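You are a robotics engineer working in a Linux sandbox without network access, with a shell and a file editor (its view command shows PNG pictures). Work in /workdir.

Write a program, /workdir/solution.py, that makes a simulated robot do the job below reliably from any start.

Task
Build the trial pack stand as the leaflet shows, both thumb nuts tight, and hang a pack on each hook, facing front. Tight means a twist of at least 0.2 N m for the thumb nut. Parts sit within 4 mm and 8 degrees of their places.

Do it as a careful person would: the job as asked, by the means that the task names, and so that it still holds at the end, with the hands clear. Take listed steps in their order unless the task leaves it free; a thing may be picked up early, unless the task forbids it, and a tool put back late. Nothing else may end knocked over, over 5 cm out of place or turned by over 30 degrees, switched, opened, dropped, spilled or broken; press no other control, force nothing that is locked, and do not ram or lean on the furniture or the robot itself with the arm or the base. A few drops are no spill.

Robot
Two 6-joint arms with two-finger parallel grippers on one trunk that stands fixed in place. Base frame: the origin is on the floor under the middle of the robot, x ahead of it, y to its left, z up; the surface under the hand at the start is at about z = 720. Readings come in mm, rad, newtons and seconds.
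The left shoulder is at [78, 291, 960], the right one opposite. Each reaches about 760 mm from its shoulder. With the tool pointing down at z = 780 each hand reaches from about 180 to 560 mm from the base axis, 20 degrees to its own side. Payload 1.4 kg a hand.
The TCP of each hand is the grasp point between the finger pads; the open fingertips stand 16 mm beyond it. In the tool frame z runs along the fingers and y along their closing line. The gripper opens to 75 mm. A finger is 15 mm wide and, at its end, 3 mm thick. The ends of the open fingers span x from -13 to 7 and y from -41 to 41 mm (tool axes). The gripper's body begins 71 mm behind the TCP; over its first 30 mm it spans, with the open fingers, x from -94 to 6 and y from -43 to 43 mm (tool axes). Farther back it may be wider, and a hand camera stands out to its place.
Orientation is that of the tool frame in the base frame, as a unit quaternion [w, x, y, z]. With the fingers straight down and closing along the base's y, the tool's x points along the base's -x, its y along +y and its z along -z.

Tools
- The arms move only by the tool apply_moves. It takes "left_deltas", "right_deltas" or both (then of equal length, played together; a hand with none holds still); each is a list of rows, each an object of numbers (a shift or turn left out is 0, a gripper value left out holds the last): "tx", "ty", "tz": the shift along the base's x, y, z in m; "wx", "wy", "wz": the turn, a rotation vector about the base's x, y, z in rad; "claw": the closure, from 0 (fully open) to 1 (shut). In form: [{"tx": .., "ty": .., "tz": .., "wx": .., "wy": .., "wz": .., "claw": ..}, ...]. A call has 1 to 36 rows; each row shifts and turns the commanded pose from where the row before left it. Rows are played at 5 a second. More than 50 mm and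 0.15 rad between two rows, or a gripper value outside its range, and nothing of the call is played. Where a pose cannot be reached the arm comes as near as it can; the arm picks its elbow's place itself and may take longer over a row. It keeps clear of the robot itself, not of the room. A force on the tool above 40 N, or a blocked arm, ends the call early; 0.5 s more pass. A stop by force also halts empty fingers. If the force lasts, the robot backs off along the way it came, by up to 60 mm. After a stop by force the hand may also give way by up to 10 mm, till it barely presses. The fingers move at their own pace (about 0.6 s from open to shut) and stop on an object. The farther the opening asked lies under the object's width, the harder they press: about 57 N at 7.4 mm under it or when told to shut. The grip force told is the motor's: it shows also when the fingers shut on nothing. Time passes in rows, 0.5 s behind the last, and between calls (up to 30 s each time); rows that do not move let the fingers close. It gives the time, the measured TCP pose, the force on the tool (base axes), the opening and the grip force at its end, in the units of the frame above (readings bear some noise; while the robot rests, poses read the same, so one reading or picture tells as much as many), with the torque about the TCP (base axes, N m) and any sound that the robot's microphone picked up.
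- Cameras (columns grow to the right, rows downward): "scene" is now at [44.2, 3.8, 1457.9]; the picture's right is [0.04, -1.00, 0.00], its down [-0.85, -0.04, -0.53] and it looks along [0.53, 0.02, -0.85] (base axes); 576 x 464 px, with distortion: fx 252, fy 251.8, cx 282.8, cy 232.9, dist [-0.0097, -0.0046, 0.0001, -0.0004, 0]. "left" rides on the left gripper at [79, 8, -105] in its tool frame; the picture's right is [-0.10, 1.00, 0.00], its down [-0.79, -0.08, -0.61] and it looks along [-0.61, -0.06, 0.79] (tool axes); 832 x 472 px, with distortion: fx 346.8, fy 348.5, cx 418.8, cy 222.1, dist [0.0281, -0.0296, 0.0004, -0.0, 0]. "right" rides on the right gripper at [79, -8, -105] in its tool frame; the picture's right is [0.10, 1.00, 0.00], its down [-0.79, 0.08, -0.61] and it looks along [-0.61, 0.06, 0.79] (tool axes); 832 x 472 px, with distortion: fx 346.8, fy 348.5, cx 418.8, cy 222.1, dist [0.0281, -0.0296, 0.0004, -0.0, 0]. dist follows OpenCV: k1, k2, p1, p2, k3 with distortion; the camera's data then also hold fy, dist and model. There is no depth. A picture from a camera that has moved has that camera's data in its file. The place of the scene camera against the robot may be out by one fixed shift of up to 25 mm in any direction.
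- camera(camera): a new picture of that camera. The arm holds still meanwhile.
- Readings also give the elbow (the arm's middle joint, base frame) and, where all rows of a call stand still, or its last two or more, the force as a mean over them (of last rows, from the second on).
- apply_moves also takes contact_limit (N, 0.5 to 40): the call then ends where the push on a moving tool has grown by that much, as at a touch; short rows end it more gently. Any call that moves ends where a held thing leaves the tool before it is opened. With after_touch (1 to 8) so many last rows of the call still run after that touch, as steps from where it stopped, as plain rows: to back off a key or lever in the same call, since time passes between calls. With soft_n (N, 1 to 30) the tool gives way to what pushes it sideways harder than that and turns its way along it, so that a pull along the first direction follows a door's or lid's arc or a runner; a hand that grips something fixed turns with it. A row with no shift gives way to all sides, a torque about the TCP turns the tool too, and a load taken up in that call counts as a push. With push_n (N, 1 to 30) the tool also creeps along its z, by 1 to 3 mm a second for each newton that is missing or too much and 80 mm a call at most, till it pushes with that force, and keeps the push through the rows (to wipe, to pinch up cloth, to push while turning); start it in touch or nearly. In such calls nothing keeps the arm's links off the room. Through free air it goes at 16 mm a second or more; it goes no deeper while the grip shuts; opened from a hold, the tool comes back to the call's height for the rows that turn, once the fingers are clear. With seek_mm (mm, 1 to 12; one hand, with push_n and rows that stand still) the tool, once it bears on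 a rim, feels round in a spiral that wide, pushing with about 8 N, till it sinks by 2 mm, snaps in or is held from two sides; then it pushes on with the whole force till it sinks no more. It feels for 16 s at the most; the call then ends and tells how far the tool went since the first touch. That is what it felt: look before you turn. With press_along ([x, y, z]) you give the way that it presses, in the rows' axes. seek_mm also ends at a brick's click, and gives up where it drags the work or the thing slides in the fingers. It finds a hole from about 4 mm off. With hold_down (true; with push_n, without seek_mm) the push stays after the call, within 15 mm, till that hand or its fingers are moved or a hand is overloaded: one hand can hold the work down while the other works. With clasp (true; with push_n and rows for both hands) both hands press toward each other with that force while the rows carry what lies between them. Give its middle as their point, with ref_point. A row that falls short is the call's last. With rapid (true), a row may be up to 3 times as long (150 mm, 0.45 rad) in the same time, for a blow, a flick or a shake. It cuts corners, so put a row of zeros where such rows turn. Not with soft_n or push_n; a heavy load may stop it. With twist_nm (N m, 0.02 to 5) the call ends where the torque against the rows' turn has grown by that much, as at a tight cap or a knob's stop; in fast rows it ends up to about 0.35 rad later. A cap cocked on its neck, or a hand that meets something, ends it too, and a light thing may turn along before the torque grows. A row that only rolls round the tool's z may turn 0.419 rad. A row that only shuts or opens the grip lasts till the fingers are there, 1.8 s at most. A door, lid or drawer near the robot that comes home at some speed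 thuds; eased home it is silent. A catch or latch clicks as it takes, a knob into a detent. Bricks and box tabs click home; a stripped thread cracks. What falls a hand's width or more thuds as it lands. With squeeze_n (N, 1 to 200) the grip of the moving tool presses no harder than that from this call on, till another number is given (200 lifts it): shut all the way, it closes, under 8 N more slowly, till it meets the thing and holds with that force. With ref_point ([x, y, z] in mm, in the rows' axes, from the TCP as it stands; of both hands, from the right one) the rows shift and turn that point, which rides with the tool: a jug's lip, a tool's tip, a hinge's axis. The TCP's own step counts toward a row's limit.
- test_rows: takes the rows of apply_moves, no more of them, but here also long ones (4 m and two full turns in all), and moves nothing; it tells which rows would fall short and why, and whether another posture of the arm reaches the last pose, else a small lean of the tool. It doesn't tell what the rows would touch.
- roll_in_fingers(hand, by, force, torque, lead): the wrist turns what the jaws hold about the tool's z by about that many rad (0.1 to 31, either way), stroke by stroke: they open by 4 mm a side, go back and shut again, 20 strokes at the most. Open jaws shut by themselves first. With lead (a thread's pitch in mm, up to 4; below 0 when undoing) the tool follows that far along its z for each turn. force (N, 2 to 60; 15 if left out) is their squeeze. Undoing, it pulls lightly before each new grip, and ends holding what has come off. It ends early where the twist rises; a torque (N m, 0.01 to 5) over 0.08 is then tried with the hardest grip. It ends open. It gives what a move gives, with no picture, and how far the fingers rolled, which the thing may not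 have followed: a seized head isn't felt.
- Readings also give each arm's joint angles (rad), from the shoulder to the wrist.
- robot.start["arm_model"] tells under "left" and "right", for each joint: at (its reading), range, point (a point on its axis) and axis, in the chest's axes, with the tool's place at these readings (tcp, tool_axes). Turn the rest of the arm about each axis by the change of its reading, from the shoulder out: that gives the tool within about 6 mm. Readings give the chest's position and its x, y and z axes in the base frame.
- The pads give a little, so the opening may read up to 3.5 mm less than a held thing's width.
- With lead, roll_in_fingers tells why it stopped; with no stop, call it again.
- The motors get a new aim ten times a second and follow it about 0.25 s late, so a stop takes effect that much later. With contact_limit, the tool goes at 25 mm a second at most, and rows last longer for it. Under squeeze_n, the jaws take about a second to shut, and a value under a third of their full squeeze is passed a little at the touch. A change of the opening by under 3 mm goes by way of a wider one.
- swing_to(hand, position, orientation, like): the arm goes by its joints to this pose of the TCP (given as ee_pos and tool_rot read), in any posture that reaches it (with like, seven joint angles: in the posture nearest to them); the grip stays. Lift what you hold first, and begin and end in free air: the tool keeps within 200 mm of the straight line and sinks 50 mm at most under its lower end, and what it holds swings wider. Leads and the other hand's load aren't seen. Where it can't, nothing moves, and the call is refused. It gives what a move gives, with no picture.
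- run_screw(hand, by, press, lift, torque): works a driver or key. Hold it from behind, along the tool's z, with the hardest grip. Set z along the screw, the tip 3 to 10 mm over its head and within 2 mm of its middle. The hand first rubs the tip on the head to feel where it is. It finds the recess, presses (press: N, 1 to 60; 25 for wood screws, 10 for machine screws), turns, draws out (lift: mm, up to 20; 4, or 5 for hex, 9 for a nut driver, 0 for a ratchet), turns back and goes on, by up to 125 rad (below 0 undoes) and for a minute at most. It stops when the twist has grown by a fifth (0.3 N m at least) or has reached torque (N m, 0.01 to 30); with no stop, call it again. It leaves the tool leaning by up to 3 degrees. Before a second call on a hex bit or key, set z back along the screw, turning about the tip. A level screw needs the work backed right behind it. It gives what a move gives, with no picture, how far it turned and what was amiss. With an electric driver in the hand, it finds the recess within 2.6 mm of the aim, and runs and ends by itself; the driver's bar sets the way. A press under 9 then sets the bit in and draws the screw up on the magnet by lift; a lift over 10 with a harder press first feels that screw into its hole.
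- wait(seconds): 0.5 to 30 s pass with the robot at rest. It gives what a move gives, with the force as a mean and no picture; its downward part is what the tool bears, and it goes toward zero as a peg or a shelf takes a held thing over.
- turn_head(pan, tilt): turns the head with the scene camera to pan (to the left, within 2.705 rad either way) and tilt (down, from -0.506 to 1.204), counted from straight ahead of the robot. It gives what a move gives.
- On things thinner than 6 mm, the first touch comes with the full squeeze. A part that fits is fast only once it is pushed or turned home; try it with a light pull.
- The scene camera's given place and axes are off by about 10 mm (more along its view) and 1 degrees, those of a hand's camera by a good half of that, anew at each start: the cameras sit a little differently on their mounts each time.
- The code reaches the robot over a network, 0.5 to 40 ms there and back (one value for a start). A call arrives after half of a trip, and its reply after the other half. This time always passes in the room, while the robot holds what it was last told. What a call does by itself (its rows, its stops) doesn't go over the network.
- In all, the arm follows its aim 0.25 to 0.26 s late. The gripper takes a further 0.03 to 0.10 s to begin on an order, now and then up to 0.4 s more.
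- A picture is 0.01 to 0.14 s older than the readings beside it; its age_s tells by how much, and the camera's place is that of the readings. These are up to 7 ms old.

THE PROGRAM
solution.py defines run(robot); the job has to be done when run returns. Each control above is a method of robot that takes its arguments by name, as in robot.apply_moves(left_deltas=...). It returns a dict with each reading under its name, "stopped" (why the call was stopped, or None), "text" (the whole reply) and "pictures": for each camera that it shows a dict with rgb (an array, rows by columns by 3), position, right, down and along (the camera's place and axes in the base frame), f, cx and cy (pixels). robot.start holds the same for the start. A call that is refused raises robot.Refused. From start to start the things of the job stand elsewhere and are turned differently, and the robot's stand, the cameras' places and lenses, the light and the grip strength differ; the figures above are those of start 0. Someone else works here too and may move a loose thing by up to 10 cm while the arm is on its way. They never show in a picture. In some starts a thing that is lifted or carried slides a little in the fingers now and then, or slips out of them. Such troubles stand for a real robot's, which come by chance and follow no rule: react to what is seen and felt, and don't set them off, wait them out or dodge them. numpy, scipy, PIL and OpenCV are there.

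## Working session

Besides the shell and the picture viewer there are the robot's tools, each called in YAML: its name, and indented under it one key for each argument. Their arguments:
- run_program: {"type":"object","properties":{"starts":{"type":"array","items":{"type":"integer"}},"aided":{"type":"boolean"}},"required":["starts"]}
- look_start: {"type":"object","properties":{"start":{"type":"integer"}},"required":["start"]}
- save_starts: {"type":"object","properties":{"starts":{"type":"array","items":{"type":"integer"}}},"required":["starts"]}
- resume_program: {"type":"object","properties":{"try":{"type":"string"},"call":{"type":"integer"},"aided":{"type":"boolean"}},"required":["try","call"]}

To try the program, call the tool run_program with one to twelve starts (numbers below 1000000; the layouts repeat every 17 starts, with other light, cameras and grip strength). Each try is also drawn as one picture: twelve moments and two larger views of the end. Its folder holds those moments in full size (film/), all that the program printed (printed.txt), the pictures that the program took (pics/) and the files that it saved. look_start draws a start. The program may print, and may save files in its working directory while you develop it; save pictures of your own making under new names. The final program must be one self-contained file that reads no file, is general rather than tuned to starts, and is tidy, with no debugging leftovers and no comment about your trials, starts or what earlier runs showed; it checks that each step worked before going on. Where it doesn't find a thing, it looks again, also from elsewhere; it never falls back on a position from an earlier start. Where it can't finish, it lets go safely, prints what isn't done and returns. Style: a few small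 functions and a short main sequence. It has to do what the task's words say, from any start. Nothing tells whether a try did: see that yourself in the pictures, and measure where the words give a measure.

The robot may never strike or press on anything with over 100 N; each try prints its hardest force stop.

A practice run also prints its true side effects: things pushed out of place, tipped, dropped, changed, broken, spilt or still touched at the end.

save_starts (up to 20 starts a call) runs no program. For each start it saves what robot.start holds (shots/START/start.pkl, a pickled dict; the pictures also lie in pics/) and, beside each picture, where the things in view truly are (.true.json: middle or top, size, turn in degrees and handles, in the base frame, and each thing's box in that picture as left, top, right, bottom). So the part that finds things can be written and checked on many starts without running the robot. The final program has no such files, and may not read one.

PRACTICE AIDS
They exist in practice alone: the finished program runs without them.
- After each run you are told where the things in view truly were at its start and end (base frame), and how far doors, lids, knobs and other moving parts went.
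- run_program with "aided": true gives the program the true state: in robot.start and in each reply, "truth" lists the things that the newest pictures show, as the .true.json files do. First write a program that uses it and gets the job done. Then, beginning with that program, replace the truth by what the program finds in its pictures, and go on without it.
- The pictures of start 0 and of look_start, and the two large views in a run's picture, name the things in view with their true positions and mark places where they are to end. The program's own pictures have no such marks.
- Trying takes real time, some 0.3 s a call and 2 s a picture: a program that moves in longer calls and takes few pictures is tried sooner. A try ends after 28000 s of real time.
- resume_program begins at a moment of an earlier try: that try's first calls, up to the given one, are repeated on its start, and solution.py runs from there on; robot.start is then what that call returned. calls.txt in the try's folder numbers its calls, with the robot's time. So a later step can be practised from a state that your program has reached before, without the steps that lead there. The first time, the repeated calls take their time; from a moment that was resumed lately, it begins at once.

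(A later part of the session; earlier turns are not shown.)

run_program:
  starts: [100,101,92,95,94,96,98,103,90,93,99,85]

```text
start 100: the program ran to its end; ended at 1405 s after 1019 calls; force stops 0; side effects: none; picture: runs/061_start100/film.png
truly, at the start (base frame, mm): stand base middle [608.0, -3.0, 739.0], turned -178.0 degrees; stand post middle [625.0, -197.0, 809.0], turned -99.0 degrees; stand post middle [613.0, -276.0, 809.0], turned -99.0 degrees; crossbar middle [434.0, -33.0, 731.0], turned -88.0 degrees; display hook middle [535.0, -170.0, 755.0], turned -99.0 degrees; vitamin d pack middle [355.0, 305.0, 767.0], turned -147.0 degrees; display hook middle [527.0, -222.0, 755.0], turned -99.0 degrees; probiotic pack middle [361.0, 229.0, 767.0], turned -131.0 degrees; display hook middle [518.0, -273.0, 755.0], turned -99.0 degrees; melatonin pack middle [513.0, 260.0, 767.0], turned -60.0 degrees; thumb nut middle [437.0, 239.0, 728.0], turned -24.0 degrees; thumb nut middle [351.0, 71.0, 728.0], turned -43.0 degrees; biotin bottle middle [405.0, -390.0, 758.0], turned -105.0 degrees; parts holder middle [560.0, -227.0, 742.0], turned -99.0 degrees; ginkgo bottle middle [505.0, -390.0, 761.0], turned -90.0 degrees; magnesium bottle middle [375.0, -475.0, 764.0], turned -80.0 degrees
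truly, at the end (base frame, mm): stand base middle [405.0, 8.0, 739.0], turned -95.0 degrees; stand post middle [445.0, 126.0, 807.0], turned -6.0 degrees; stand post middle [425.0, -116.0, 807.0], turned -6.0 degrees; crossbar middle [436.0, 5.0, 869.0], turned -95.0 degrees; display hook middle [413.0, 82.0, 868.0], turned -95.0 degrees; vitamin d pack middle [411.0, 82.0, 825.0], turned -95.0 degrees; display hook middle [407.0, 8.0, 868.0], turned -95.0 degrees; probiotic pack middle [406.0, 8.0, 825.0], turned -95.0 degrees; display hook middle [401.0, -66.0, 868.0], turned -95.0 degrees; melatonin pack middle [399.0, -65.0, 825.0], turned -95.0 degrees; thumb nut middle [445.0, 126.0, 886.0], turned -27.0 degrees; thumb nut middle [425.0, -116.0, 886.0], turned -67.0 degrees; magnesium bottle middle [375.0, -475.0, 764.0], turned -80.0 degrees; biotin bottle middle [405.0, -390.0, 758.0], turned -105.0 degrees; brown carton left bottom flap middle [395.0, -630.0, 728.0], turned to 0.0 degrees (shut 90.0, open 0.0); brown carton front bottom flap middle [391.0, -660.0, 722.0], turned to 0.0 degrees (shut 90.0, open 0.0)
truly, parts that move: brown carton left bottom flap turns from 90 (shut) to 0 (open) degrees: 0 at the start, 0 to 0 on the way, 0 at the end; brown carton front bottom flap turns from 90 (shut) to 0 (open) degrees: 0 at the start, 0 to 0 on the way, 0 at the end
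Setback: the arm was stopped: stopped in row 7 (left hand): the held thing left the tool; the commanded pose is now the measured one.
The first nut is tight: it bears 0.45 N m.
The second nut is tight: it bears 0.35 N m.
The stand is built and the packs hang on it.

start 101: the program ran to its end; ended at 1238 s after 904 calls; force stops 0; side effects: none; picture: runs/061_start101/film.png
truly, at the start (base frame, mm): stand base middle [491.0, 66.0, 739.0], turned -116.0 degrees; stand post middle [525.0, -186.0, 809.0], turned -104.0 degrees; stand post middle [506.0, -263.0, 809.0], turned -104.0 degrees; crossbar middle [323.0, 79.0, 731.0], turned -84.0 degrees; display hook middle [437.0, -152.0, 755.0], turned -104.0 degrees; vitamin d pack middle [396.0, 267.0, 767.0], turned 40.0 degrees; display hook middle [425.0, -202.0, 755.0], turned -104.0 degrees; probiotic pack middle [328.0, 263.0, 767.0], turned -104.0 degrees; display hook middle [412.0, -253.0, 755.0], turned -104.0 degrees; melatonin pack middle [498.0, 278.0, 767.0], turned -78.0 degrees; thumb nut middle [268.0, 158.0, 728.0], turned 10.0 degrees; thumb nut middle [265.0, 27.0, 728.0], turned 4.0 degrees; parts holder middle [457.0, -210.0, 742.0], turned -104.0 degrees; biotin bottle middle [305.0, -390.0, 758.0], turned -105.0 degrees; ginkgo bottle middle [405.0, -390.0, 761.0], turned -90.0 degrees; turmeric bottle middle [365.0, -475.0, 763.0], turned -65.0 degrees
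truly, at the end (base frame, mm): stand base middle [403.0, 43.0, 739.0], turned -96.0 degrees; stand post middle [446.0, 162.0, 807.0], turned -8.0 degrees; stand post middle [420.0, -81.0, 807.0], turned -99.0 degrees; crossbar middle [434.0, 41.0, 869.0], turned -96.0 degrees; display hook middle [413.0, 119.0, 868.0], turned -96.0 degrees; vitamin d pack middle [410.0, 119.0, 825.0], turned -97.0 degrees; display hook middle [405.0, 45.0, 868.0], turned -96.0 degrees; probiotic pack middle [405.0, 45.0, 825.0], turned -96.0 degrees; display hook middle [397.0, -28.0, 868.0], turned -96.0 degrees; melatonin pack middle [395.0, -27.0, 825.0], turned -96.0 degrees; thumb nut middle [446.0, 162.0, 886.0], turned 124.0 degrees; thumb nut middle [420.0, -81.0, 886.0], turned 15.0 degrees; magnesium bottle middle [275.0, -475.0, 764.0], turned -80.0 degrees; biotin bottle middle [305.0, -390.0, 758.0], turned -105.0 degrees; turmeric bottle middle [365.0, -475.0, 763.0], turned -65.0 degrees; brown carton left bottom flap middle [295.0, -630.0, 728.0], turned to 0.0 degrees (shut 90.0, open 0.0)
truly, parts that move: brown carton left bottom flap turns from 90 (shut) to 0 (open) degrees: 0 at the start, 0 to 0 on the way, 0 at the end
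The first nut is tight: it bears 0.35 N m.
The second nut is tight: it bears 0.34 N m.
The stand is built and the packs hang on it.

start 92: the program ran to its end; ended at 1509 s after 1080 calls; force stops 1, the hardest at 40 N; side effects: none; picture: runs/061_start92/film.png
truly, at the start (base frame, mm): stand base middle [420.0, 123.0, 739.0], turned 80.0 degrees; stand post middle [471.0, -107.0, 809.0], turned -66.0 degrees; stand post middle [504.0, -179.0, 809.0], turned -66.0 degrees; crossbar middle [274.0, 142.0, 731.0], turned -81.0 degrees; display hook middle [347.0, -83.0, 727.0], turned -141.0 degrees; vitamin d pack middle [391.0, 462.0, 767.0], turned -15.0 degrees; display hook middle [402.0, -182.0, 755.0], turned -66.0 degrees; probiotic pack middle [196.0, 243.0, 767.0], turned -45.0 degrees; display hook middle [424.0, -229.0, 755.0], turned -66.0 degrees; melatonin pack middle [426.0, 312.0, 767.0], turned -94.0 degrees; thumb nut middle [205.0, 139.0, 728.0], turned -4.0 degrees; thumb nut middle [249.0, -34.0, 728.0], turned -143.0 degrees; parts holder middle [433.0, -168.0, 742.0], turned -66.0 degrees; biotin bottle middle [255.0, -340.0, 758.0], turned -105.0 degrees; ginkgo bottle middle [355.0, -340.0, 761.0], turned -90.0 degrees; leaflet middle [658.0, 26.0, 853.0], turned -89.0 degrees
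truly, at the end (base frame, mm): stand base middle [403.0, 87.0, 739.0], turned -104.0 degrees; stand post middle [461.0, 198.0, 807.0], turned -16.0 degrees; stand post middle [402.0, -38.0, 807.0], turned -16.0 degrees; crossbar middle [432.0, 79.0, 869.0], turned -104.0 degrees; display hook middle [422.0, 157.0, 868.0], turned -104.0 degrees; vitamin d pack middle [421.0, 158.0, 825.0], turned -105.0 degrees; display hook middle [404.0, 85.0, 868.0], turned -104.0 degrees; probiotic pack middle [402.0, 85.0, 825.0], turned -105.0 degrees; display hook middle [385.0, 13.0, 868.0], turned -104.0 degrees; melatonin pack middle [384.0, 14.0, 825.0], turned -105.0 degrees; thumb nut middle [461.0, 198.0, 886.0], turned 25.0 degrees; thumb nut middle [402.0, -38.0, 886.0], turned 93.0 degrees; magnesium bottle middle [225.0, -425.0, 764.0], turned -80.0 degrees; brown carton left bottom flap middle [245.0, -580.0, 728.0], turned to 0.0 degrees (shut 90.0, open 0.0); turmeric bottle middle [315.0, -425.0, 763.0], turned -65.0 degrees; brown carton front bottom flap middle [241.0, -610.0, 722.0], turned to 0.0 degrees (shut 90.0, open 0.0)
truly, parts that move: brown carton left bottom flap turns from 90 (shut) to 0 (open) degrees: 0 at the start, 0 to 0 on the way, 0 at the end; brown carton front bottom flap turns from 90 (shut) to 0 (open) degrees: 0 at the start, 0 to 0 on the way, 0 at the end
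The first nut is tight: it bears 0.36 N m.
The second nut is tight: it bears 0.35 N m.
The stand is built and the packs hang on it.

start 95: the program ran to its end; ended at 1437 s after 999 calls; force stops 0; side effects: none; picture: runs/061_start95/film.png
truly, at the start (base frame, mm): stand base middle [446.0, 56.0, 739.0], turned 76.0 degrees; stand post middle [389.0, -181.0, 809.0], turned -104.0 degrees; stand post middle [370.0, -259.0, 809.0], turned -104.0 degrees; crossbar middle [268.0, 68.0, 731.0], turned -89.0 degrees; display hook middle [301.0, -147.0, 755.0], turned -104.0 degrees; vitamin d pack middle [352.0, 393.0, 767.0], turned -40.0 degrees; display hook middle [289.0, -197.0, 755.0], turned -104.0 degrees; probiotic pack middle [184.0, 240.0, 767.0], turned -118.0 degrees; display hook middle [276.0, -248.0, 755.0], turned -104.0 degrees; melatonin pack middle [433.0, 268.0, 767.0], turned -106.0 degrees; thumb nut middle [318.0, 160.0, 728.0], turned -170.0 degrees; thumb nut middle [197.0, -55.0, 728.0], turned 65.0 degrees; parts holder middle [322.0, -205.0, 742.0], turned -104.0 degrees; leaflet middle [678.0, 64.0, 853.0], turned -89.0 degrees; biotin bottle middle [255.0, -390.0, 758.0], turned -105.0 degrees; ginkgo bottle middle [355.0, -390.0, 761.0], turned -90.0 degrees
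truly, at the end (base frame, mm): stand base middle [397.0, 33.0, 739.0], turned -89.0 degrees; stand post middle [424.0, 156.0, 807.0], turned -1.0 degrees; stand post middle [431.0, -88.0, 807.0], turned -91.0 degrees; crossbar middle [428.0, 34.0, 869.0], turned -89.0 degrees; display hook middle [397.0, 105.0, 868.0], turned -89.0 degrees; vitamin d pack middle [398.0, 105.0, 825.0], turned -89.0 degrees; display hook middle [399.0, 33.0, 868.0], turned -89.0 degrees; probiotic pack middle [399.0, 34.0, 825.0], turned -88.0 degrees; display hook middle [401.0, -42.0, 868.0], turned -89.0 degrees; melatonin pack middle [400.0, -42.0, 825.0], turned -89.0 degrees; thumb nut middle [424.0, 156.0, 886.0], turned -112.0 degrees; thumb nut middle [430.0, -88.0, 886.0], turned 117.0 degrees; magnesium bottle middle [225.0, -475.0, 764.0], turned -80.0 degrees; biotin bottle middle [255.0, -390.0, 758.0], turned -105.0 degrees; turmeric bottle middle [315.0, -475.0, 763.0], turned -65.0 degrees; brown carton left bottom flap middle [245.0, -630.0, 728.0], turned to 0.0 degrees (shut 90.0, open 0.0)
truly, parts that move: brown carton left bottom flap turns from 90 (shut) to 0 (open) degrees: 0 at the start, 0 to 0 on the way, 0 at the end
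The first nut is tight: it bears 0.34 N m.
The second nut is tight: it bears 0.37 N m.
The stand is built and the packs hang on it.

start 94: the program ran to its end; ended at 1370 s after 997 calls; force stops 0; side effects: none; picture: runs/061_start94/film.png
truly, at the start (base frame, mm): stand base middle [544.0, 116.0, 739.0], turned -102.0 degrees; stand post middle [522.0, -89.0, 809.0], turned -79.0 degrees; stand post middle [537.0, -168.0, 809.0], turned -79.0 degrees; crossbar middle [315.0, 39.0, 731.0], turned -81.0 degrees; display hook middle [395.0, -65.0, 731.0], turned 40.0 degrees; vitamin d pack middle [263.0, 409.0, 767.0], turned -119.0 degrees; display hook middle [437.0, -146.0, 755.0], turned -79.0 degrees; probiotic pack middle [305.0, 240.0, 767.0], turned -90.0 degrees; display hook middle [447.0, -197.0, 755.0], turned -79.0 degrees; melatonin pack middle [373.0, 319.0, 767.0], turned 48.0 degrees; thumb nut middle [240.0, 327.0, 728.0], turned -22.0 degrees; thumb nut middle [243.0, 115.0, 728.0], turned 99.0 degrees; magnesium bottle middle [275.0, -425.0, 764.0], turned -80.0 degrees; turmeric bottle middle [365.0, -425.0, 763.0], turned -65.0 degrees; biotin bottle middle [305.0, -340.0, 758.0], turned -105.0 degrees; ginkgo bottle middle [405.0, -340.0, 761.0], turned -90.0 degrees
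truly, at the end (base frame, mm): stand base middle [408.0, 92.0, 739.0], turned -106.0 degrees; stand post middle [472.0, 201.0, 807.0], turned -19.0 degrees; stand post middle [402.0, -33.0, 807.0], turned -18.0 degrees; crossbar middle [438.0, 84.0, 869.0], turned -106.0 degrees; display hook middle [431.0, 163.0, 868.0], turned -106.0 degrees; vitamin d pack middle [433.0, 162.0, 826.0], turned -107.0 degrees; display hook middle [411.0, 93.0, 868.0], turned -106.0 degrees; probiotic pack middle [410.0, 93.0, 825.0], turned -107.0 degrees; display hook middle [390.0, 22.0, 868.0], turned -106.0 degrees; melatonin pack middle [387.0, 23.0, 825.0], turned -107.0 degrees; thumb nut middle [472.0, 201.0, 886.0], turned 115.0 degrees; thumb nut middle [402.0, -33.0, 886.0], turned 120.0 degrees; magnesium bottle middle [275.0, -425.0, 764.0], turned -80.0 degrees; brown carton left bottom flap middle [295.0, -580.0, 728.0], turned to 0.0 degrees (shut 90.0, open 0.0); brown carton front bottom flap middle [291.0, -610.0, 722.0], turned to 0.0 degrees (shut 90.0, open 0.0); biotin bottle middle [305.0, -340.0, 758.0], turned -105.0 degrees
truly, parts that move: brown carton left bottom flap turns from 90 (shut) to 0 (open) degrees: 0 at the start, 0 to 0 on the way, 0 at the end; brown carton front bottom flap turns from 90 (shut) to 0 (open) degrees: 0 at the start, 0 to 0 on the way, 0 at the end
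The first nut is tight: it bears 0.39 N m.
Setback: the second nut has not come tight.
The second nut is tight: it bears 0.34 N m.
The stand is built and the packs hang on it.

start 96: the program ran to its end; ended at 1510 s after 1096 calls; force stops 0; side effects: none; picture: runs/061_start96/film.png
truly, at the start (base frame, mm): stand base middle [473.0, 30.0, 739.0], turned 64.0 degrees; stand post middle [495.0, -220.0, 809.0], turned -72.0 degrees; stand post middle [519.0, -296.0, 809.0], turned -72.0 degrees; crossbar middle [320.0, -11.0, 731.0], turned -90.0 degrees; display hook middle [402.0, -237.0, 755.0], turned -72.0 degrees; vitamin d pack middle [356.0, 326.0, 767.0], turned -63.0 degrees; display hook middle [403.0, -287.0, 740.0], turned -99.0 degrees; probiotic pack middle [360.0, 228.0, 767.0], turned -125.0 degrees; display hook middle [434.0, -336.0, 755.0], turned -72.0 degrees; melatonin pack middle [522.0, 237.0, 767.0], turned 101.0 degrees; thumb nut middle [249.0, 3.0, 728.0], turned 21.0 degrees; thumb nut middle [238.0, -62.0, 728.0], turned -125.0 degrees; parts holder middle [450.0, -276.0, 742.0], turned -72.0 degrees; ginkgo bottle middle [405.0, -440.0, 761.0], turned -90.0 degrees; biotin bottle middle [305.0, -440.0, 758.0], turned -105.0 degrees; turmeric bottle middle [365.0, -525.0, 763.0], turned -65.0 degrees
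truly, at the end (base frame, mm): stand base middle [399.0, 12.0, 739.0], turned -87.0 degrees; stand post middle [424.0, 135.0, 807.0], turned 1.0 degrees; stand post middle [435.0, -108.0, 807.0], turned -90.0 degrees; crossbar middle [429.0, 13.0, 869.0], turned -88.0 degrees; display hook middle [398.0, 86.0, 868.0], turned -88.0 degrees; vitamin d pack middle [399.0, 86.0, 825.0], turned -87.0 degrees; display hook middle [401.0, 12.0, 868.0], turned -88.0 degrees; probiotic pack middle [399.0, 12.0, 825.0], turned -88.0 degrees; display hook middle [404.0, -62.0, 868.0], turned -88.0 degrees; melatonin pack middle [402.0, -62.0, 825.0], turned -87.0 degrees; thumb nut middle [424.0, 135.0, 886.0], turned 39.0 degrees; thumb nut middle [434.0, -108.0, 886.0], turned -110.0 degrees; magnesium bottle middle [275.0, -525.0, 764.0], turned -80.0 degrees; biotin bottle middle [305.0, -440.0, 758.0], turned -105.0 degrees; turmeric bottle middle [365.0, -525.0, 763.0], turned -65.0 degrees; brown carton left bottom flap middle [295.0, -680.0, 728.0], turned to 0.0 degrees (shut 90.0, open 0.0)
truly, parts that move: brown carton left bottom flap turns from 90 (shut) to 0 (open) degrees: 0 at the start, 0 to 0 on the way, 0 at the end
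The first nut is tight: it bears 0.34 N m.
The second nut is tight: it bears 0.36 N m.
The stand is built and the packs hang on it.

start 98: the program ran to its end; ended at 1270 s after 922 calls; force stops 0; side effects: none; picture: runs/061_start98/film.png
truly, at the start (base frame, mm): stand base middle [553.0, 88.0, 739.0], turned -114.0 degrees; stand post middle [651.0, -196.0, 809.0], turned -104.0 degrees; stand post middle [632.0, -274.0, 809.0], turned -104.0 degrees; crossbar middle [397.0, 107.0, 731.0], turned -92.0 degrees; display hook middle [563.0, -163.0, 755.0], turned -104.0 degrees; vitamin d pack middle [507.0, 368.0, 767.0], turned -83.0 degrees; display hook middle [551.0, -213.0, 755.0], turned -104.0 degrees; probiotic pack middle [305.0, 268.0, 767.0], turned -114.0 degrees; display hook middle [538.0, -264.0, 755.0], turned -104.0 degrees; melatonin pack middle [354.0, 247.0, 767.0], turned -79.0 degrees; thumb nut middle [306.0, 36.0, 728.0], turned 60.0 degrees; thumb nut middle [297.0, -110.0, 728.0], turned 154.0 degrees; magnesium bottle middle [325.0, -475.0, 764.0], turned -80.0 degrees; biotin bottle middle [355.0, -390.0, 758.0], turned -105.0 degrees; turmeric bottle middle [415.0, -475.0, 763.0], turned -65.0 degrees; ginkgo bottle middle [455.0, -390.0, 761.0], turned -90.0 degrees
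truly, at the end (base frame, mm): stand base middle [409.0, 8.0, 739.0], turned -93.0 degrees; stand post middle [445.0, 129.0, 807.0], turned -5.0 degrees; stand post middle [433.0, -115.0, 807.0], turned -95.0 degrees; crossbar middle [440.0, 7.0, 869.0], turned -93.0 degrees; display hook middle [415.0, 83.0, 868.0], turned -93.0 degrees; vitamin d pack middle [413.0, 84.0, 825.0], turned -93.0 degrees; display hook middle [411.0, 9.0, 868.0], turned -93.0 degrees; probiotic pack middle [411.0, 10.0, 825.0], turned -93.0 degrees; display hook middle [408.0, -65.0, 868.0], turned -93.0 degrees; melatonin pack middle [406.0, -65.0, 825.0], turned -93.0 degrees; thumb nut middle [445.0, 129.0, 886.0], turned -148.0 degrees; thumb nut middle [433.0, -115.0, 886.0], turned 171.0 degrees; magnesium bottle middle [325.0, -475.0, 764.0], turned -80.0 degrees; biotin bottle middle [355.0, -390.0, 758.0], turned -105.0 degrees; brown carton left bottom flap middle [345.0, -630.0, 728.0], turned to 0.0 degrees (shut 90.0, open 0.0); turmeric bottle middle [415.0, -475.0, 763.0], turned -65.0 degrees
truly, parts that move: brown carton left bottom flap turns from 90 (shut) to 0 (open) degrees: 0 at the start, 0 to 0 on the way, 0 at the end
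The first nut is tight: it bears 0.51 N m.
The second nut is tight: it bears 0.36 N m.
The stand is built and the packs hang on it.

start 103: the program ran to its end; ended at 1293 s after 905 calls; force stops 0; side effects: none; picture: runs/061_start103/film.png
truly, at the start (base frame, mm): stand base middle [441.0, 55.0, 739.0], turned -96.0 degrees; stand post middle [397.0, -159.0, 809.0], turned -81.0 degrees; stand post middle [409.0, -238.0, 809.0], turned -81.0 degrees; crossbar middle [321.0, 71.0, 731.0], turned -85.0 degrees; display hook middle [302.0, -161.0, 755.0], turned -81.0 degrees; vitamin d pack middle [367.0, 353.0, 767.0], turned -5.0 degrees; display hook middle [310.0, -213.0, 755.0], turned -81.0 degrees; probiotic pack middle [234.0, 228.0, 767.0], turned 134.0 degrees; display hook middle [318.0, -264.0, 755.0], turned -81.0 degrees; melatonin pack middle [387.0, 253.0, 767.0], turned -55.0 degrees; thumb nut middle [209.0, 96.0, 728.0], turned 34.0 degrees; thumb nut middle [207.0, -23.0, 728.0], turned -116.0 degrees; parts holder middle [344.0, -208.0, 742.0], turned -81.0 degrees; ginkgo bottle middle [355.0, -390.0, 761.0], turned -90.0 degrees; biotin bottle middle [255.0, -390.0, 758.0], turned -105.0 degrees; leaflet middle [649.0, 83.0, 853.0], turned -89.0 degrees
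truly, at the end (base frame, mm): stand base middle [402.0, 45.0, 739.0], turned -96.0 degrees; stand post middle [444.0, 163.0, 807.0], turned -8.0 degrees; stand post middle [419.0, -80.0, 807.0], turned -98.0 degrees; crossbar middle [432.0, 41.0, 869.0], turned -96.0 degrees; display hook middle [411.0, 117.0, 868.0], turned -96.0 degrees; vitamin d pack middle [408.0, 117.0, 825.0], turned -96.0 degrees; display hook middle [403.0, 44.0, 868.0], turned -96.0 degrees; probiotic pack middle [401.0, 45.0, 825.0], turned -96.0 degrees; display hook middle [395.0, -31.0, 868.0], turned -96.0 degrees; melatonin pack middle [395.0, -30.0, 825.0], turned -96.0 degrees; thumb nut middle [444.0, 163.0, 886.0], turned 162.0 degrees; thumb nut middle [418.0, -80.0, 886.0], turned 70.0 degrees; magnesium bottle middle [225.0, -475.0, 764.0], turned -80.0 degrees; biotin bottle middle [255.0, -390.0, 758.0], turned -105.0 degrees; turmeric bottle middle [315.0, -475.0, 763.0], turned -65.0 degrees; brown carton left bottom flap middle [245.0, -630.0, 728.0], turned to 0.0 degrees (shut 90.0, open 0.0)
truly, parts that move: brown carton left bottom flap turns from 90 (shut) to 0 (open) degrees: 0 at the start, 0 to 0 on the way, 0 at the end; brown carton front bottom flap turns from 90 (shut) to 0 (open) degrees: 0 at the start, 0 to 0 on the way, 0 at the end
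The first nut is tight: it bears 0.34 N m.
Setback: there is no way to take the second nut to its place.
The second nut is tight: it bears 0.45 N m.
The stand is built and the packs hang on it.

start 90: the program ran to its end; ended at 1332 s after 979 calls; force stops 0; side effects: none; picture: runs/061_start90/film.png
truly, at the start (base frame, mm): stand base middle [627.0, -148.0, 739.0], turned 93.0 degrees; stand post middle [469.0, -222.0, 809.0], turned -91.0 degrees; stand post middle [468.0, -302.0, 809.0], turned -91.0 degrees; crossbar middle [483.0, -7.0, 731.0], turned -74.0 degrees; display hook middle [376.0, -208.0, 755.0], turned -91.0 degrees; vitamin d pack middle [390.0, 338.0, 767.0], turned -113.0 degrees; display hook middle [375.0, -260.0, 755.0], turned -91.0 degrees; probiotic pack middle [306.0, 224.0, 767.0], turned -175.0 degrees; display hook middle [374.0, -312.0, 755.0], turned -91.0 degrees; melatonin pack middle [521.0, 200.0, 767.0], turned 81.0 degrees; thumb nut middle [365.0, 102.0, 728.0], turned 1.0 degrees; thumb nut middle [367.0, -56.0, 728.0], turned -70.0 degrees; parts holder middle [408.0, -261.0, 742.0], turned -91.0 degrees; biotin bottle middle [355.0, -440.0, 758.0], turned -105.0 degrees; ginkgo bottle middle [455.0, -440.0, 761.0], turned -90.0 degrees; magnesium bottle middle [325.0, -525.0, 764.0], turned -80.0 degrees
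truly, at the end (base frame, mm): stand base middle [402.0, 28.0, 739.0], turned -95.0 degrees; stand post middle [442.0, 146.0, 807.0], turned -7.0 degrees; stand post middle [421.0, -97.0, 807.0], turned -97.0 degrees; crossbar middle [432.0, 25.0, 869.0], turned -95.0 degrees; display hook middle [410.0, 102.0, 868.0], turned -95.0 degrees; vitamin d pack middle [409.0, 103.0, 825.0], turned -95.0 degrees; display hook middle [403.0, 29.0, 868.0], turned -95.0 degrees; probiotic pack middle [401.0, 29.0, 825.0], turned -95.0 degrees; display hook middle [397.0, -46.0, 868.0], turned -95.0 degrees; melatonin pack middle [396.0, -46.0, 825.0], turned -95.0 degrees; thumb nut middle [442.0, 146.0, 886.0], turned 168.0 degrees; thumb nut middle [421.0, -97.0, 886.0], turned 89.0 degrees; magnesium bottle middle [325.0, -525.0, 764.0], turned -80.0 degrees; biotin bottle middle [355.0, -440.0, 758.0], turned -105.0 degrees; turmeric bottle middle [415.0, -525.0, 763.0], turned -65.0 degrees; brown carton left bottom flap middle [345.0, -680.0, 728.0], turned to 0.0 degrees (shut 90.0, open 0.0)
truly, parts that move: brown carton left bottom flap turns from 90 (shut) to 0 (open) degrees: 0 at the start, 0 to 0 on the way, 0 at the end
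The first nut is tight: it bears 0.44 N m.
The second nut is tight: it bears 0.41 N m.
The stand is built and the packs hang on it.

start 93: the program ran to its end; ended at 1349 s after 951 calls; force stops 0; side effects: none; picture: runs/061_start93/film.png
truly, at the start (base frame, mm): stand base middle [457.0, 142.0, 739.0], turned -76.0 degrees; stand post middle [393.0, -140.0, 809.0], turned -110.0 degrees; stand post middle [366.0, -215.0, 809.0], turned -110.0 degrees; crossbar middle [326.0, 101.0, 731.0], turned -90.0 degrees; display hook middle [309.0, -97.0, 755.0], turned -110.0 degrees; vitamin d pack middle [361.0, 362.0, 767.0], turned -82.0 degrees; display hook middle [291.0, -146.0, 755.0], turned -110.0 degrees; probiotic pack middle [239.0, 233.0, 767.0], turned -90.0 degrees; display hook middle [274.0, -195.0, 755.0], turned -110.0 degrees; melatonin pack middle [475.0, 379.0, 767.0], turned -116.0 degrees; thumb nut middle [249.0, 302.0, 728.0], turned 77.0 degrees; thumb nut middle [232.0, 120.0, 728.0], turned -70.0 degrees; parts holder middle [323.0, -157.0, 742.0], turned -110.0 degrees; biotin bottle middle [305.0, -340.0, 758.0], turned -105.0 degrees; ginkgo bottle middle [405.0, -340.0, 761.0], turned -90.0 degrees; magnesium bottle middle [275.0, -425.0, 764.0], turned -80.0 degrees
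truly, at the end (base frame, mm): stand base middle [410.0, 70.0, 739.0], turned -105.0 degrees; stand post middle [470.0, 180.0, 807.0], turned -106.0 degrees; stand post middle [408.0, -56.0, 807.0], turned -17.0 degrees; crossbar middle [439.0, 62.0, 869.0], turned -105.0 degrees; display hook middle [430.0, 140.0, 868.0], turned -105.0 degrees; vitamin d pack middle [430.0, 140.0, 825.0], turned -105.0 degrees; display hook middle [411.0, 69.0, 868.0], turned -105.0 degrees; probiotic pack middle [410.0, 69.0, 825.0], turned -105.0 degrees; display hook middle [393.0, -2.0, 868.0], turned -105.0 degrees; melatonin pack middle [391.0, -2.0, 825.0], turned -105.0 degrees; thumb nut middle [470.0, 180.0, 886.0], turned 81.0 degrees; thumb nut middle [408.0, -56.0, 886.0], turned 111.0 degrees; magnesium bottle middle [275.0, -425.0, 764.0], turned -80.0 degrees; brown carton left bottom flap middle [295.0, -580.0, 728.0], turned to 0.0 degrees (shut 90.0, open 0.0); brown carton front bottom flap middle [291.0, -610.0, 722.0], turned to 0.0 degrees (shut 90.0, open 0.0); biotin bottle middle [305.0, -340.0, 758.0], turned -105.0 degrees
truly, parts that move: brown carton left bottom flap turns from 90 (shut) to 0 (open) degrees: 0 at the start, 0 to 0 on the way, 0 at the end; brown carton front bottom flap turns from 90 (shut) to 0 (open) degrees: 0 at the start, 0 to 0 on the way, 0 at the end
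The first nut is tight: it bears 0.37 N m.
Setback: the robot is in its own way.
Setback: the robot is in its own way.
Setback: the robot is in its own way.
The second nut is tight: it bears 0.39 N m.
The stand is built and the packs hang on it.

start 99: the program ran to its end; ended at 1366 s after 992 calls; force stops 0; side effects: none; picture: runs/061_start99/film.png
truly, at the start (base frame, mm): stand base middle [530.0, 11.0, 739.0], turned 98.0 degrees; stand post middle [521.0, -270.0, 809.0], turned -115.0 degrees; stand post middle [488.0, -343.0, 809.0], turned -115.0 degrees; crossbar middle [380.0, -4.0, 731.0], turned 84.0 degrees; display hook middle [441.0, -221.0, 755.0], turned -115.0 degrees; vitamin d pack middle [302.0, 285.0, 767.0], turned 169.0 degrees; display hook middle [420.0, -268.0, 755.0], turned -115.0 degrees; probiotic pack middle [419.0, 284.0, 767.0], turned -64.0 degrees; display hook middle [398.0, -315.0, 755.0], turned -115.0 degrees; melatonin pack middle [488.0, 205.0, 767.0], turned -66.0 degrees; thumb nut middle [392.0, 182.0, 728.0], turned 18.0 degrees; thumb nut middle [272.0, -154.0, 728.0], turned -80.0 degrees; parts holder middle [450.0, -282.0, 742.0], turned -115.0 degrees; biotin bottle middle [305.0, -440.0, 758.0], turned -105.0 degrees; ginkgo bottle middle [405.0, -440.0, 761.0], turned -90.0 degrees
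truly, at the end (base frame, mm): stand base middle [396.0, 15.0, 739.0], turned -91.0 degrees; stand post middle [429.0, 136.0, 807.0], turned -3.0 degrees; stand post middle [423.0, -107.0, 807.0], turned -93.0 degrees; crossbar middle [426.0, 15.0, 869.0], turned 89.0 degrees; display hook middle [399.0, 91.0, 867.0], turned -91.0 degrees; vitamin d pack middle [400.0, 91.0, 825.0], turned -91.0 degrees; display hook middle [397.0, 16.0, 867.0], turned -91.0 degrees; probiotic pack middle [394.0, 16.0, 825.0], turned -91.0 degrees; display hook middle [396.0, -58.0, 867.0], turned -91.0 degrees; melatonin pack middle [393.0, -57.0, 825.0], turned -91.0 degrees; thumb nut middle [429.0, 136.0, 886.0], turned -104.0 degrees; thumb nut middle [423.0, -107.0, 886.0], turned -15.0 degrees; magnesium bottle middle [275.0, -525.0, 764.0], turned -80.0 degrees; biotin bottle middle [305.0, -440.0, 758.0], turned -105.0 degrees; turmeric bottle middle [365.0, -525.0, 763.0], turned -65.0 degrees; brown carton left bottom flap middle [295.0, -680.0, 728.0], turned to 0.0 degrees (shut 90.0, open 0.0)
truly, parts that move: brown carton left bottom flap turns from 90 (shut) to 0 (open) degrees: 0 at the start, 0 to 0 on the way, 0 at the end
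The first nut is tight: it bears 0.35 N m.
The second nut is tight: it bears 0.38 N m.
The stand is built and the packs hang on it.

start 85: the program ran to its end; ended at 1325 s after 976 calls; force stops 0; side effects: none; picture: runs/061_start85/film.png
truly, at the start (base frame, mm): stand base middle [556.0, -2.0, 739.0], turned -173.0 degrees; stand post middle [608.0, -176.0, 809.0], turned -99.0 degrees; stand post middle [596.0, -255.0, 809.0], turned -99.0 degrees; crossbar middle [380.0, 14.0, 731.0], turned -91.0 degrees; display hook middle [517.0, -150.0, 755.0], turned -99.0 degrees; vitamin d pack middle [457.0, 259.0, 767.0], turned -58.0 degrees; display hook middle [509.0, -201.0, 755.0], turned -99.0 degrees; probiotic pack middle [316.0, 219.0, 767.0], turned -108.0 degrees; display hook middle [501.0, -253.0, 755.0], turned -99.0 degrees; melatonin pack middle [492.0, 124.0, 767.0], turned -78.0 degrees; thumb nut middle [334.0, 67.0, 728.0], turned 5.0 degrees; thumb nut middle [358.0, -200.0, 728.0], turned 95.0 degrees; magnesium bottle middle [325.0, -525.0, 764.0], turned -80.0 degrees; biotin bottle middle [355.0, -440.0, 758.0], turned -105.0 degrees; turmeric bottle middle [415.0, -525.0, 763.0], turned -65.0 degrees; ginkgo bottle middle [455.0, -440.0, 761.0], turned -90.0 degrees
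truly, at the end (base frame, mm): stand base middle [406.0, 47.0, 739.0], turned -96.0 degrees; stand post middle [449.0, 165.0, 807.0], turned -8.0 degrees; stand post middle [423.0, -78.0, 807.0], turned -98.0 degrees; crossbar middle [436.0, 44.0, 869.0], turned -96.0 degrees; display hook middle [416.0, 121.0, 868.0], turned -96.0 degrees; vitamin d pack middle [417.0, 121.0, 825.0], turned -96.0 degrees; display hook middle [408.0, 47.0, 868.0], turned -96.0 degrees; probiotic pack middle [407.0, 47.0, 825.0], turned -96.0 degrees; display hook middle [400.0, -26.0, 868.0], turned -96.0 degrees; melatonin pack middle [400.0, -26.0, 825.0], turned -96.0 degrees; thumb nut middle [449.0, 165.0, 886.0], turned 21.0 degrees; thumb nut middle [423.0, -78.0, 886.0], turned -129.0 degrees; magnesium bottle middle [325.0, -525.0, 764.0], turned -80.0 degrees; biotin bottle middle [355.0, -440.0, 758.0], turned -105.0 degrees; turmeric bottle middle [415.0, -525.0, 763.0], turned -65.0 degrees; brown carton left bottom flap middle [345.0, -680.0, 728.0], turned to 0.0 degrees (shut 90.0, open 0.0)
truly, parts that move: brown carton left bottom flap turns from 90 (shut) to 0 (open) degrees: 0 at the start, 0 to 0 on the way, 0 at the end
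The first nut is tight: it bears 0.37 N m.
The second nut is tight: it bears 0.34 N m.
The stand is built and the packs hang on it.
```

```bash
cd /workdir/dev; cat src/*.py | cmp - ../solution.py && echo "solution.py = src"; cp ../solution.py bak/solution_061.py; ls ../runs | tail -14; ls ../runs/061_start92 ../runs/061_start92/film; python3 - <<'E'
import cv2,numpy as np,glob
ims=[]
for s in (100,101,92,95,94,96,98,103,90,93,99,85):
    f=sorted(glob.glob(f'/workdir/runs/061_start{s}/pics/*left*.png'))
    im=cv2.imread(f[-1]) if f else None
    print(s,len(f),f[-1] if f else None)
    if im is not None:
        im=cv2.resize(im,(520,295));cv2.putText(im,str(s),(8,24),0,.8,(0,255,255),2);ims.append(im)
if len(ims)==12: cv2.imwrite('/tmp/ends.png',np.vstack([np.hstack(ims[i:i+3]) for i in range(0,12,3)]))
E
```

```text
solution.py = src
060_start84
060_start86
061_start100
061_start101
061_start103
061_start85
061_start90
061_start92
061_start93
061_start94
061_start95
061_start96
061_start98
061_start99
../runs/061_start92:
calls.txt
film
film.png
pics
printed.txt
solution.py

../runs/061_start92/film:
00_0s.png
01_45s.png
02_103s.png
03_153s.png
04_249s.png
05_345s.png
06_531s.png
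07_741s.png
08_913s.png
09_1083s.png
10_1336s.png
11_1509s.png
100 113 /workdir/runs/061_start100/pics/996_left.png
101 113 /workdir/runs/061_start101/pics/958_left.png
92 144 /workdir/runs/061_start92/pics/999_left.png
95 132 /workdir/runs/061_start95/pics/966_left.png
94 137 /workdir/runs/061_start94/pics/990_left.png
96 118 /workdir/runs/061_start96/pics/993_left.png
98 106 /workdir/runs/061_start98/pics/977_left.png
103 128 /workdir/runs/061_start103/pics/962_left.png
90 123 /workdir/runs/061_start90/pics/997_left.png
93 121 /workdir/runs/061_start93/pics/996_left.png
99 119 /workdir/runs/061_start99/pics/999_left.png
85 106 /workdir/runs/061_start85/pics/995_left.png
```

```bash
cd /workdir/dev; python3 - <<'E'
import cv2,numpy as np,glob,os
ims=[]
for s in (100,101,92,95,94,96,98,103,90,93,99,85):
    f=sorted(glob.glob(f'/workdir/runs/061_start{s}/pics/*_left.png'),key=lambda p:int(os.path.basename(p).split('_')[0]))
    im=cv2.imread(f[-1])
    im=cv2.resize(im,(520,295));cv2.putText(im,str(s),(8,24),0,.8,(0,255,255),2);ims.append(im)
cv2.imwrite('/tmp/ends.png',np.vstack([np.hstack(ims[i:i+3]) for i in range(0,12,3)]))
E
```

```text
(no output)
```

View /tmp/ends.png

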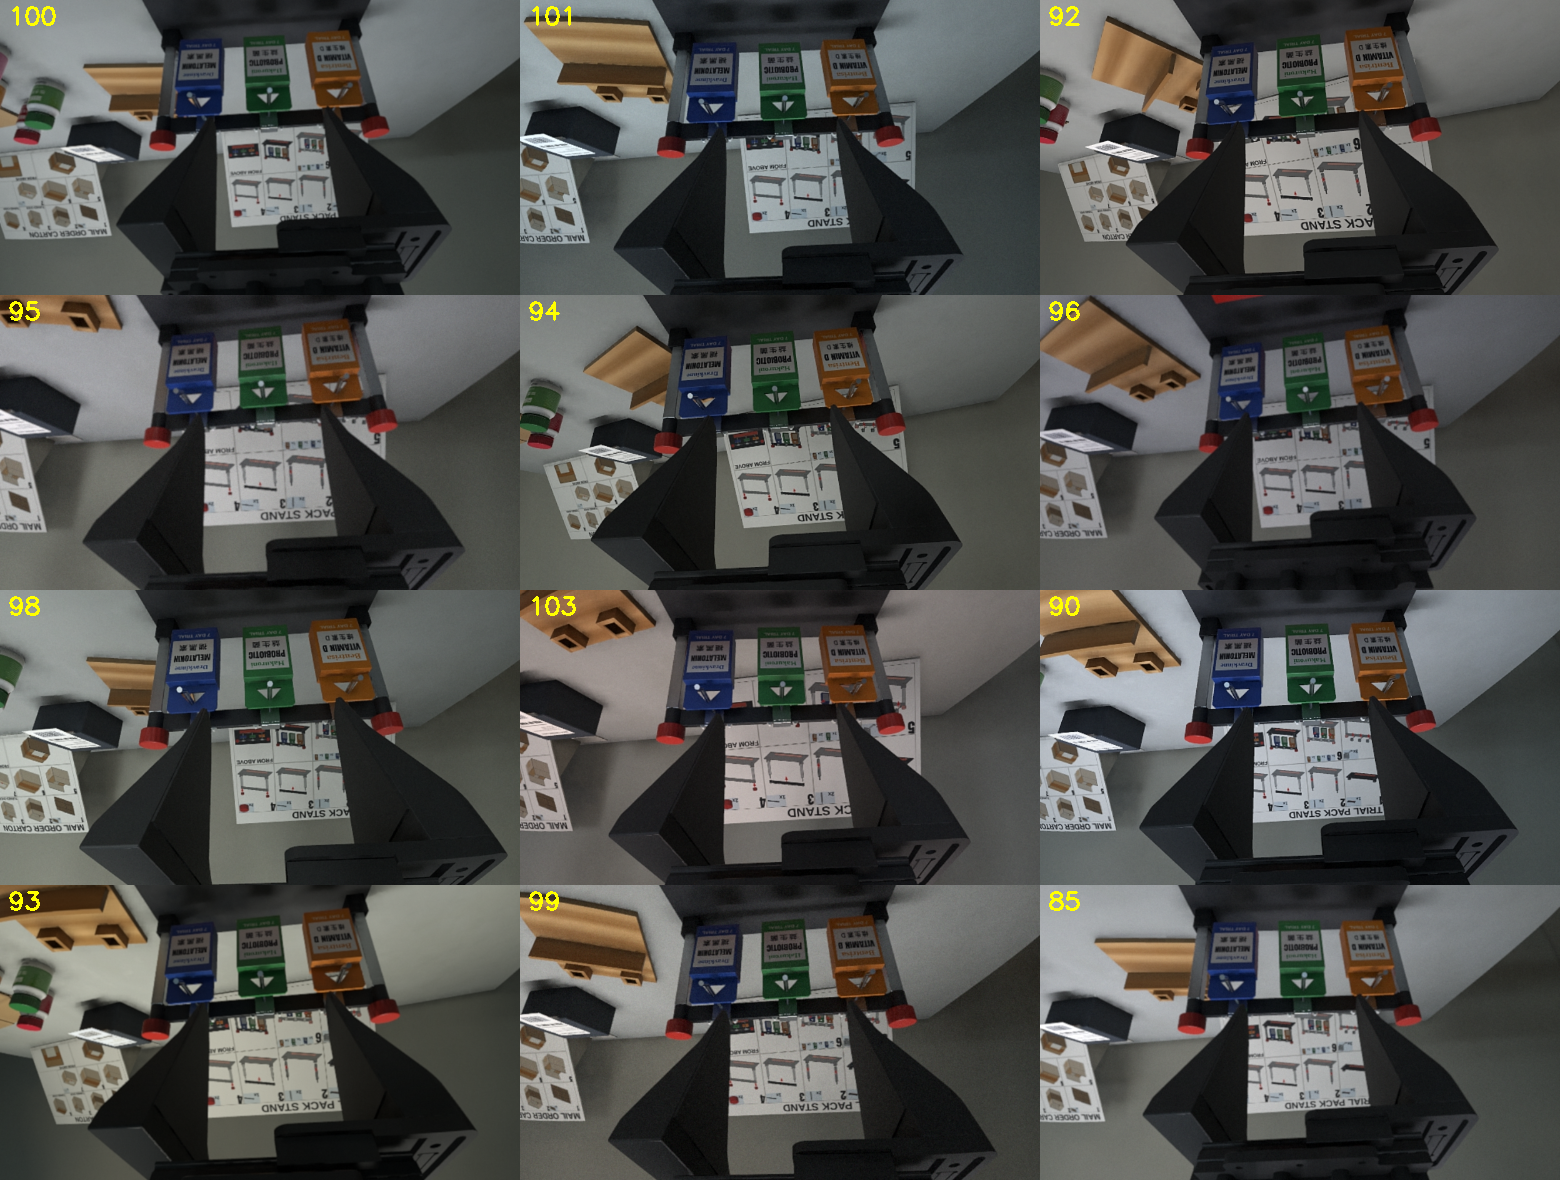

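View /workdir/runs/061_start100/film.png

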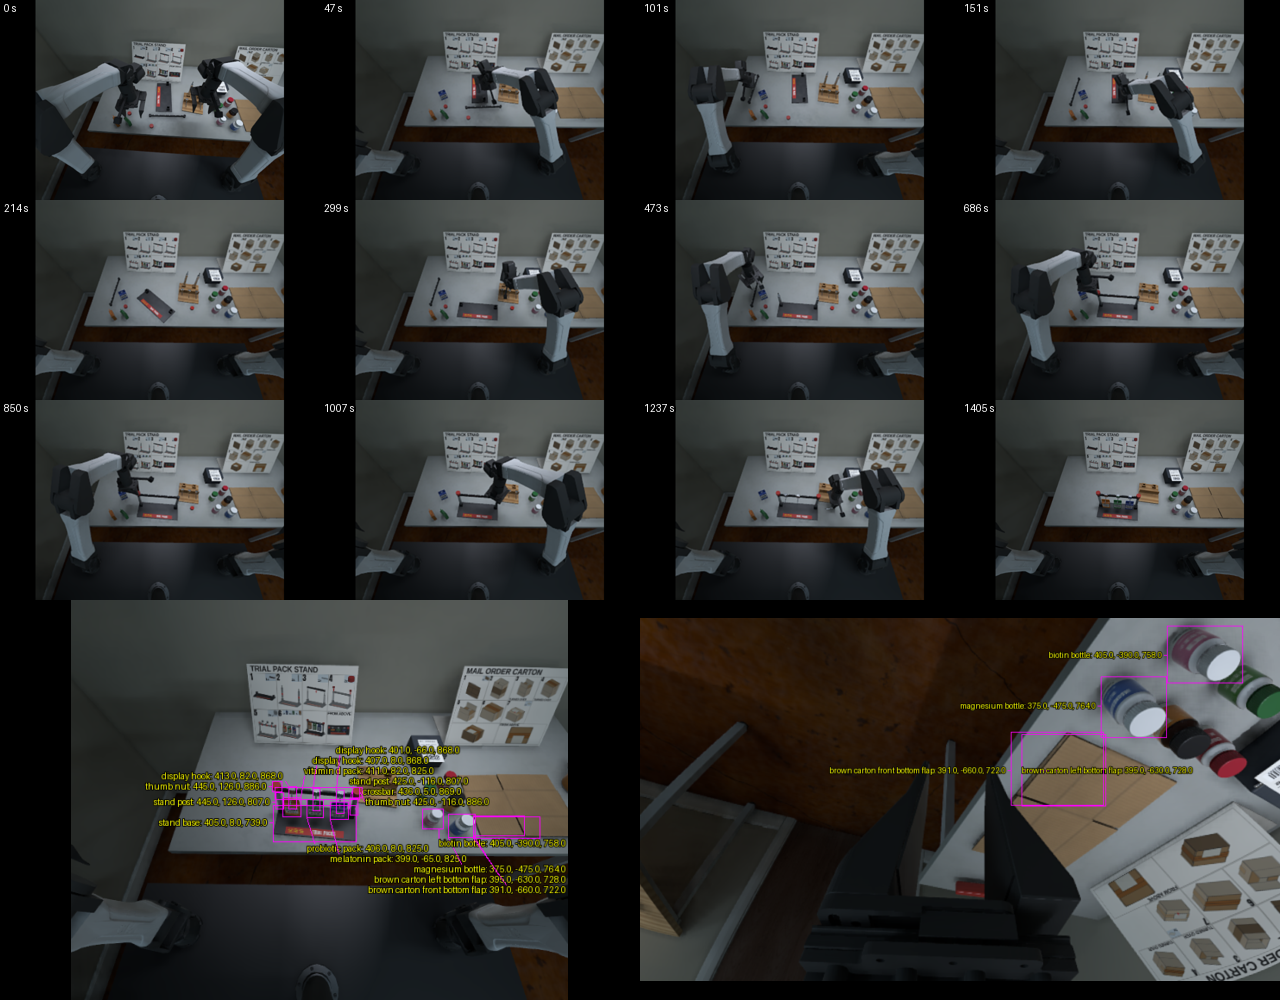

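```bash
cd /workdir/dev; python3 - <<'E'
import cv2,numpy as np,glob,os
ims=[]
for s in (92,94,96,100):
    f=sorted(glob.glob(f'/workdir/runs/061_start{s}/pics/*_left.png'),key=lambda p:int(os.path.basename(p).split('_')[0]))
    im=cv2.imread(f[-1])[30:270,200:680][::-1,::-1]
    im=(255*(im/255.)**0.6).astype(np.uint8)
    im=cv2.resize(im,None,fx=1.6,fy=1.6,interpolation=cv2.INTER_CUBIC);cv2.putText(im,str(s),(8,24),0,.8,(0,255,255),2);ims.append(im)
cv2.imwrite('/tmp/a.png',np.vstack([np.hstack(ims[:2]),np.hstack(ims[2:])]))
E
ls /workdir/*.png /workdir/dev/*.png /tmp/*leaf* 2>/dev/null; grep -n "def hook_shape" -A14 src/b_shapes.py
```

```text
174:def hook_shape():
175-    """The origin lies on the top of the bar that the hook hangs on."""
176-    shape = Shape(2, contrast=5)
177-    for yaw, length in ((0, 18.7), (180, 22)):
178-        leg = np.array([[3.3, 2.6 - length], [6.3, -length], [6.3, 1.5], [3.3, 1.5]])
179-        shape.prism(leg, -10, 10, rz(yaw + 90) @ rx(90), seen='')
180-        for start, end, face in ((leg[3] - [0, 1.5], leg[0], [0, -1, 0]), (leg[0], leg[1], [0, -0.65, -0.76]),
181-                                 (leg[1], leg[2] + [0, 1.5], [0, 1, 0])):
182-            for x in (-10, 10):
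183-                shape.edge(*apply(rz(yaw), [(x, *start), (x, *end), face, (x / 10, 0, 0)]))
184-        shape.edge(*apply(rz(yaw), [(-10, *leg[1]), (10, *leg[1]), (0, 1, 0), (0, -0.65, -0.76)]))
185-    shape.prism(box(-10, 10, -6.3, 6.3), 0, 3, seen='top')
186-    shape.prism(disc(2.2, 0, ROD_Z, 12), 6.3, 52.5, rx(90), seen='sides')
187-    shape.prism(disc(2.2, corners=12), 0, 11.3, shift(0, -52.5, ROD_Z) @ rx(60.7), seen='top sides')
188-    for roll in range(0, 360, 90):
```

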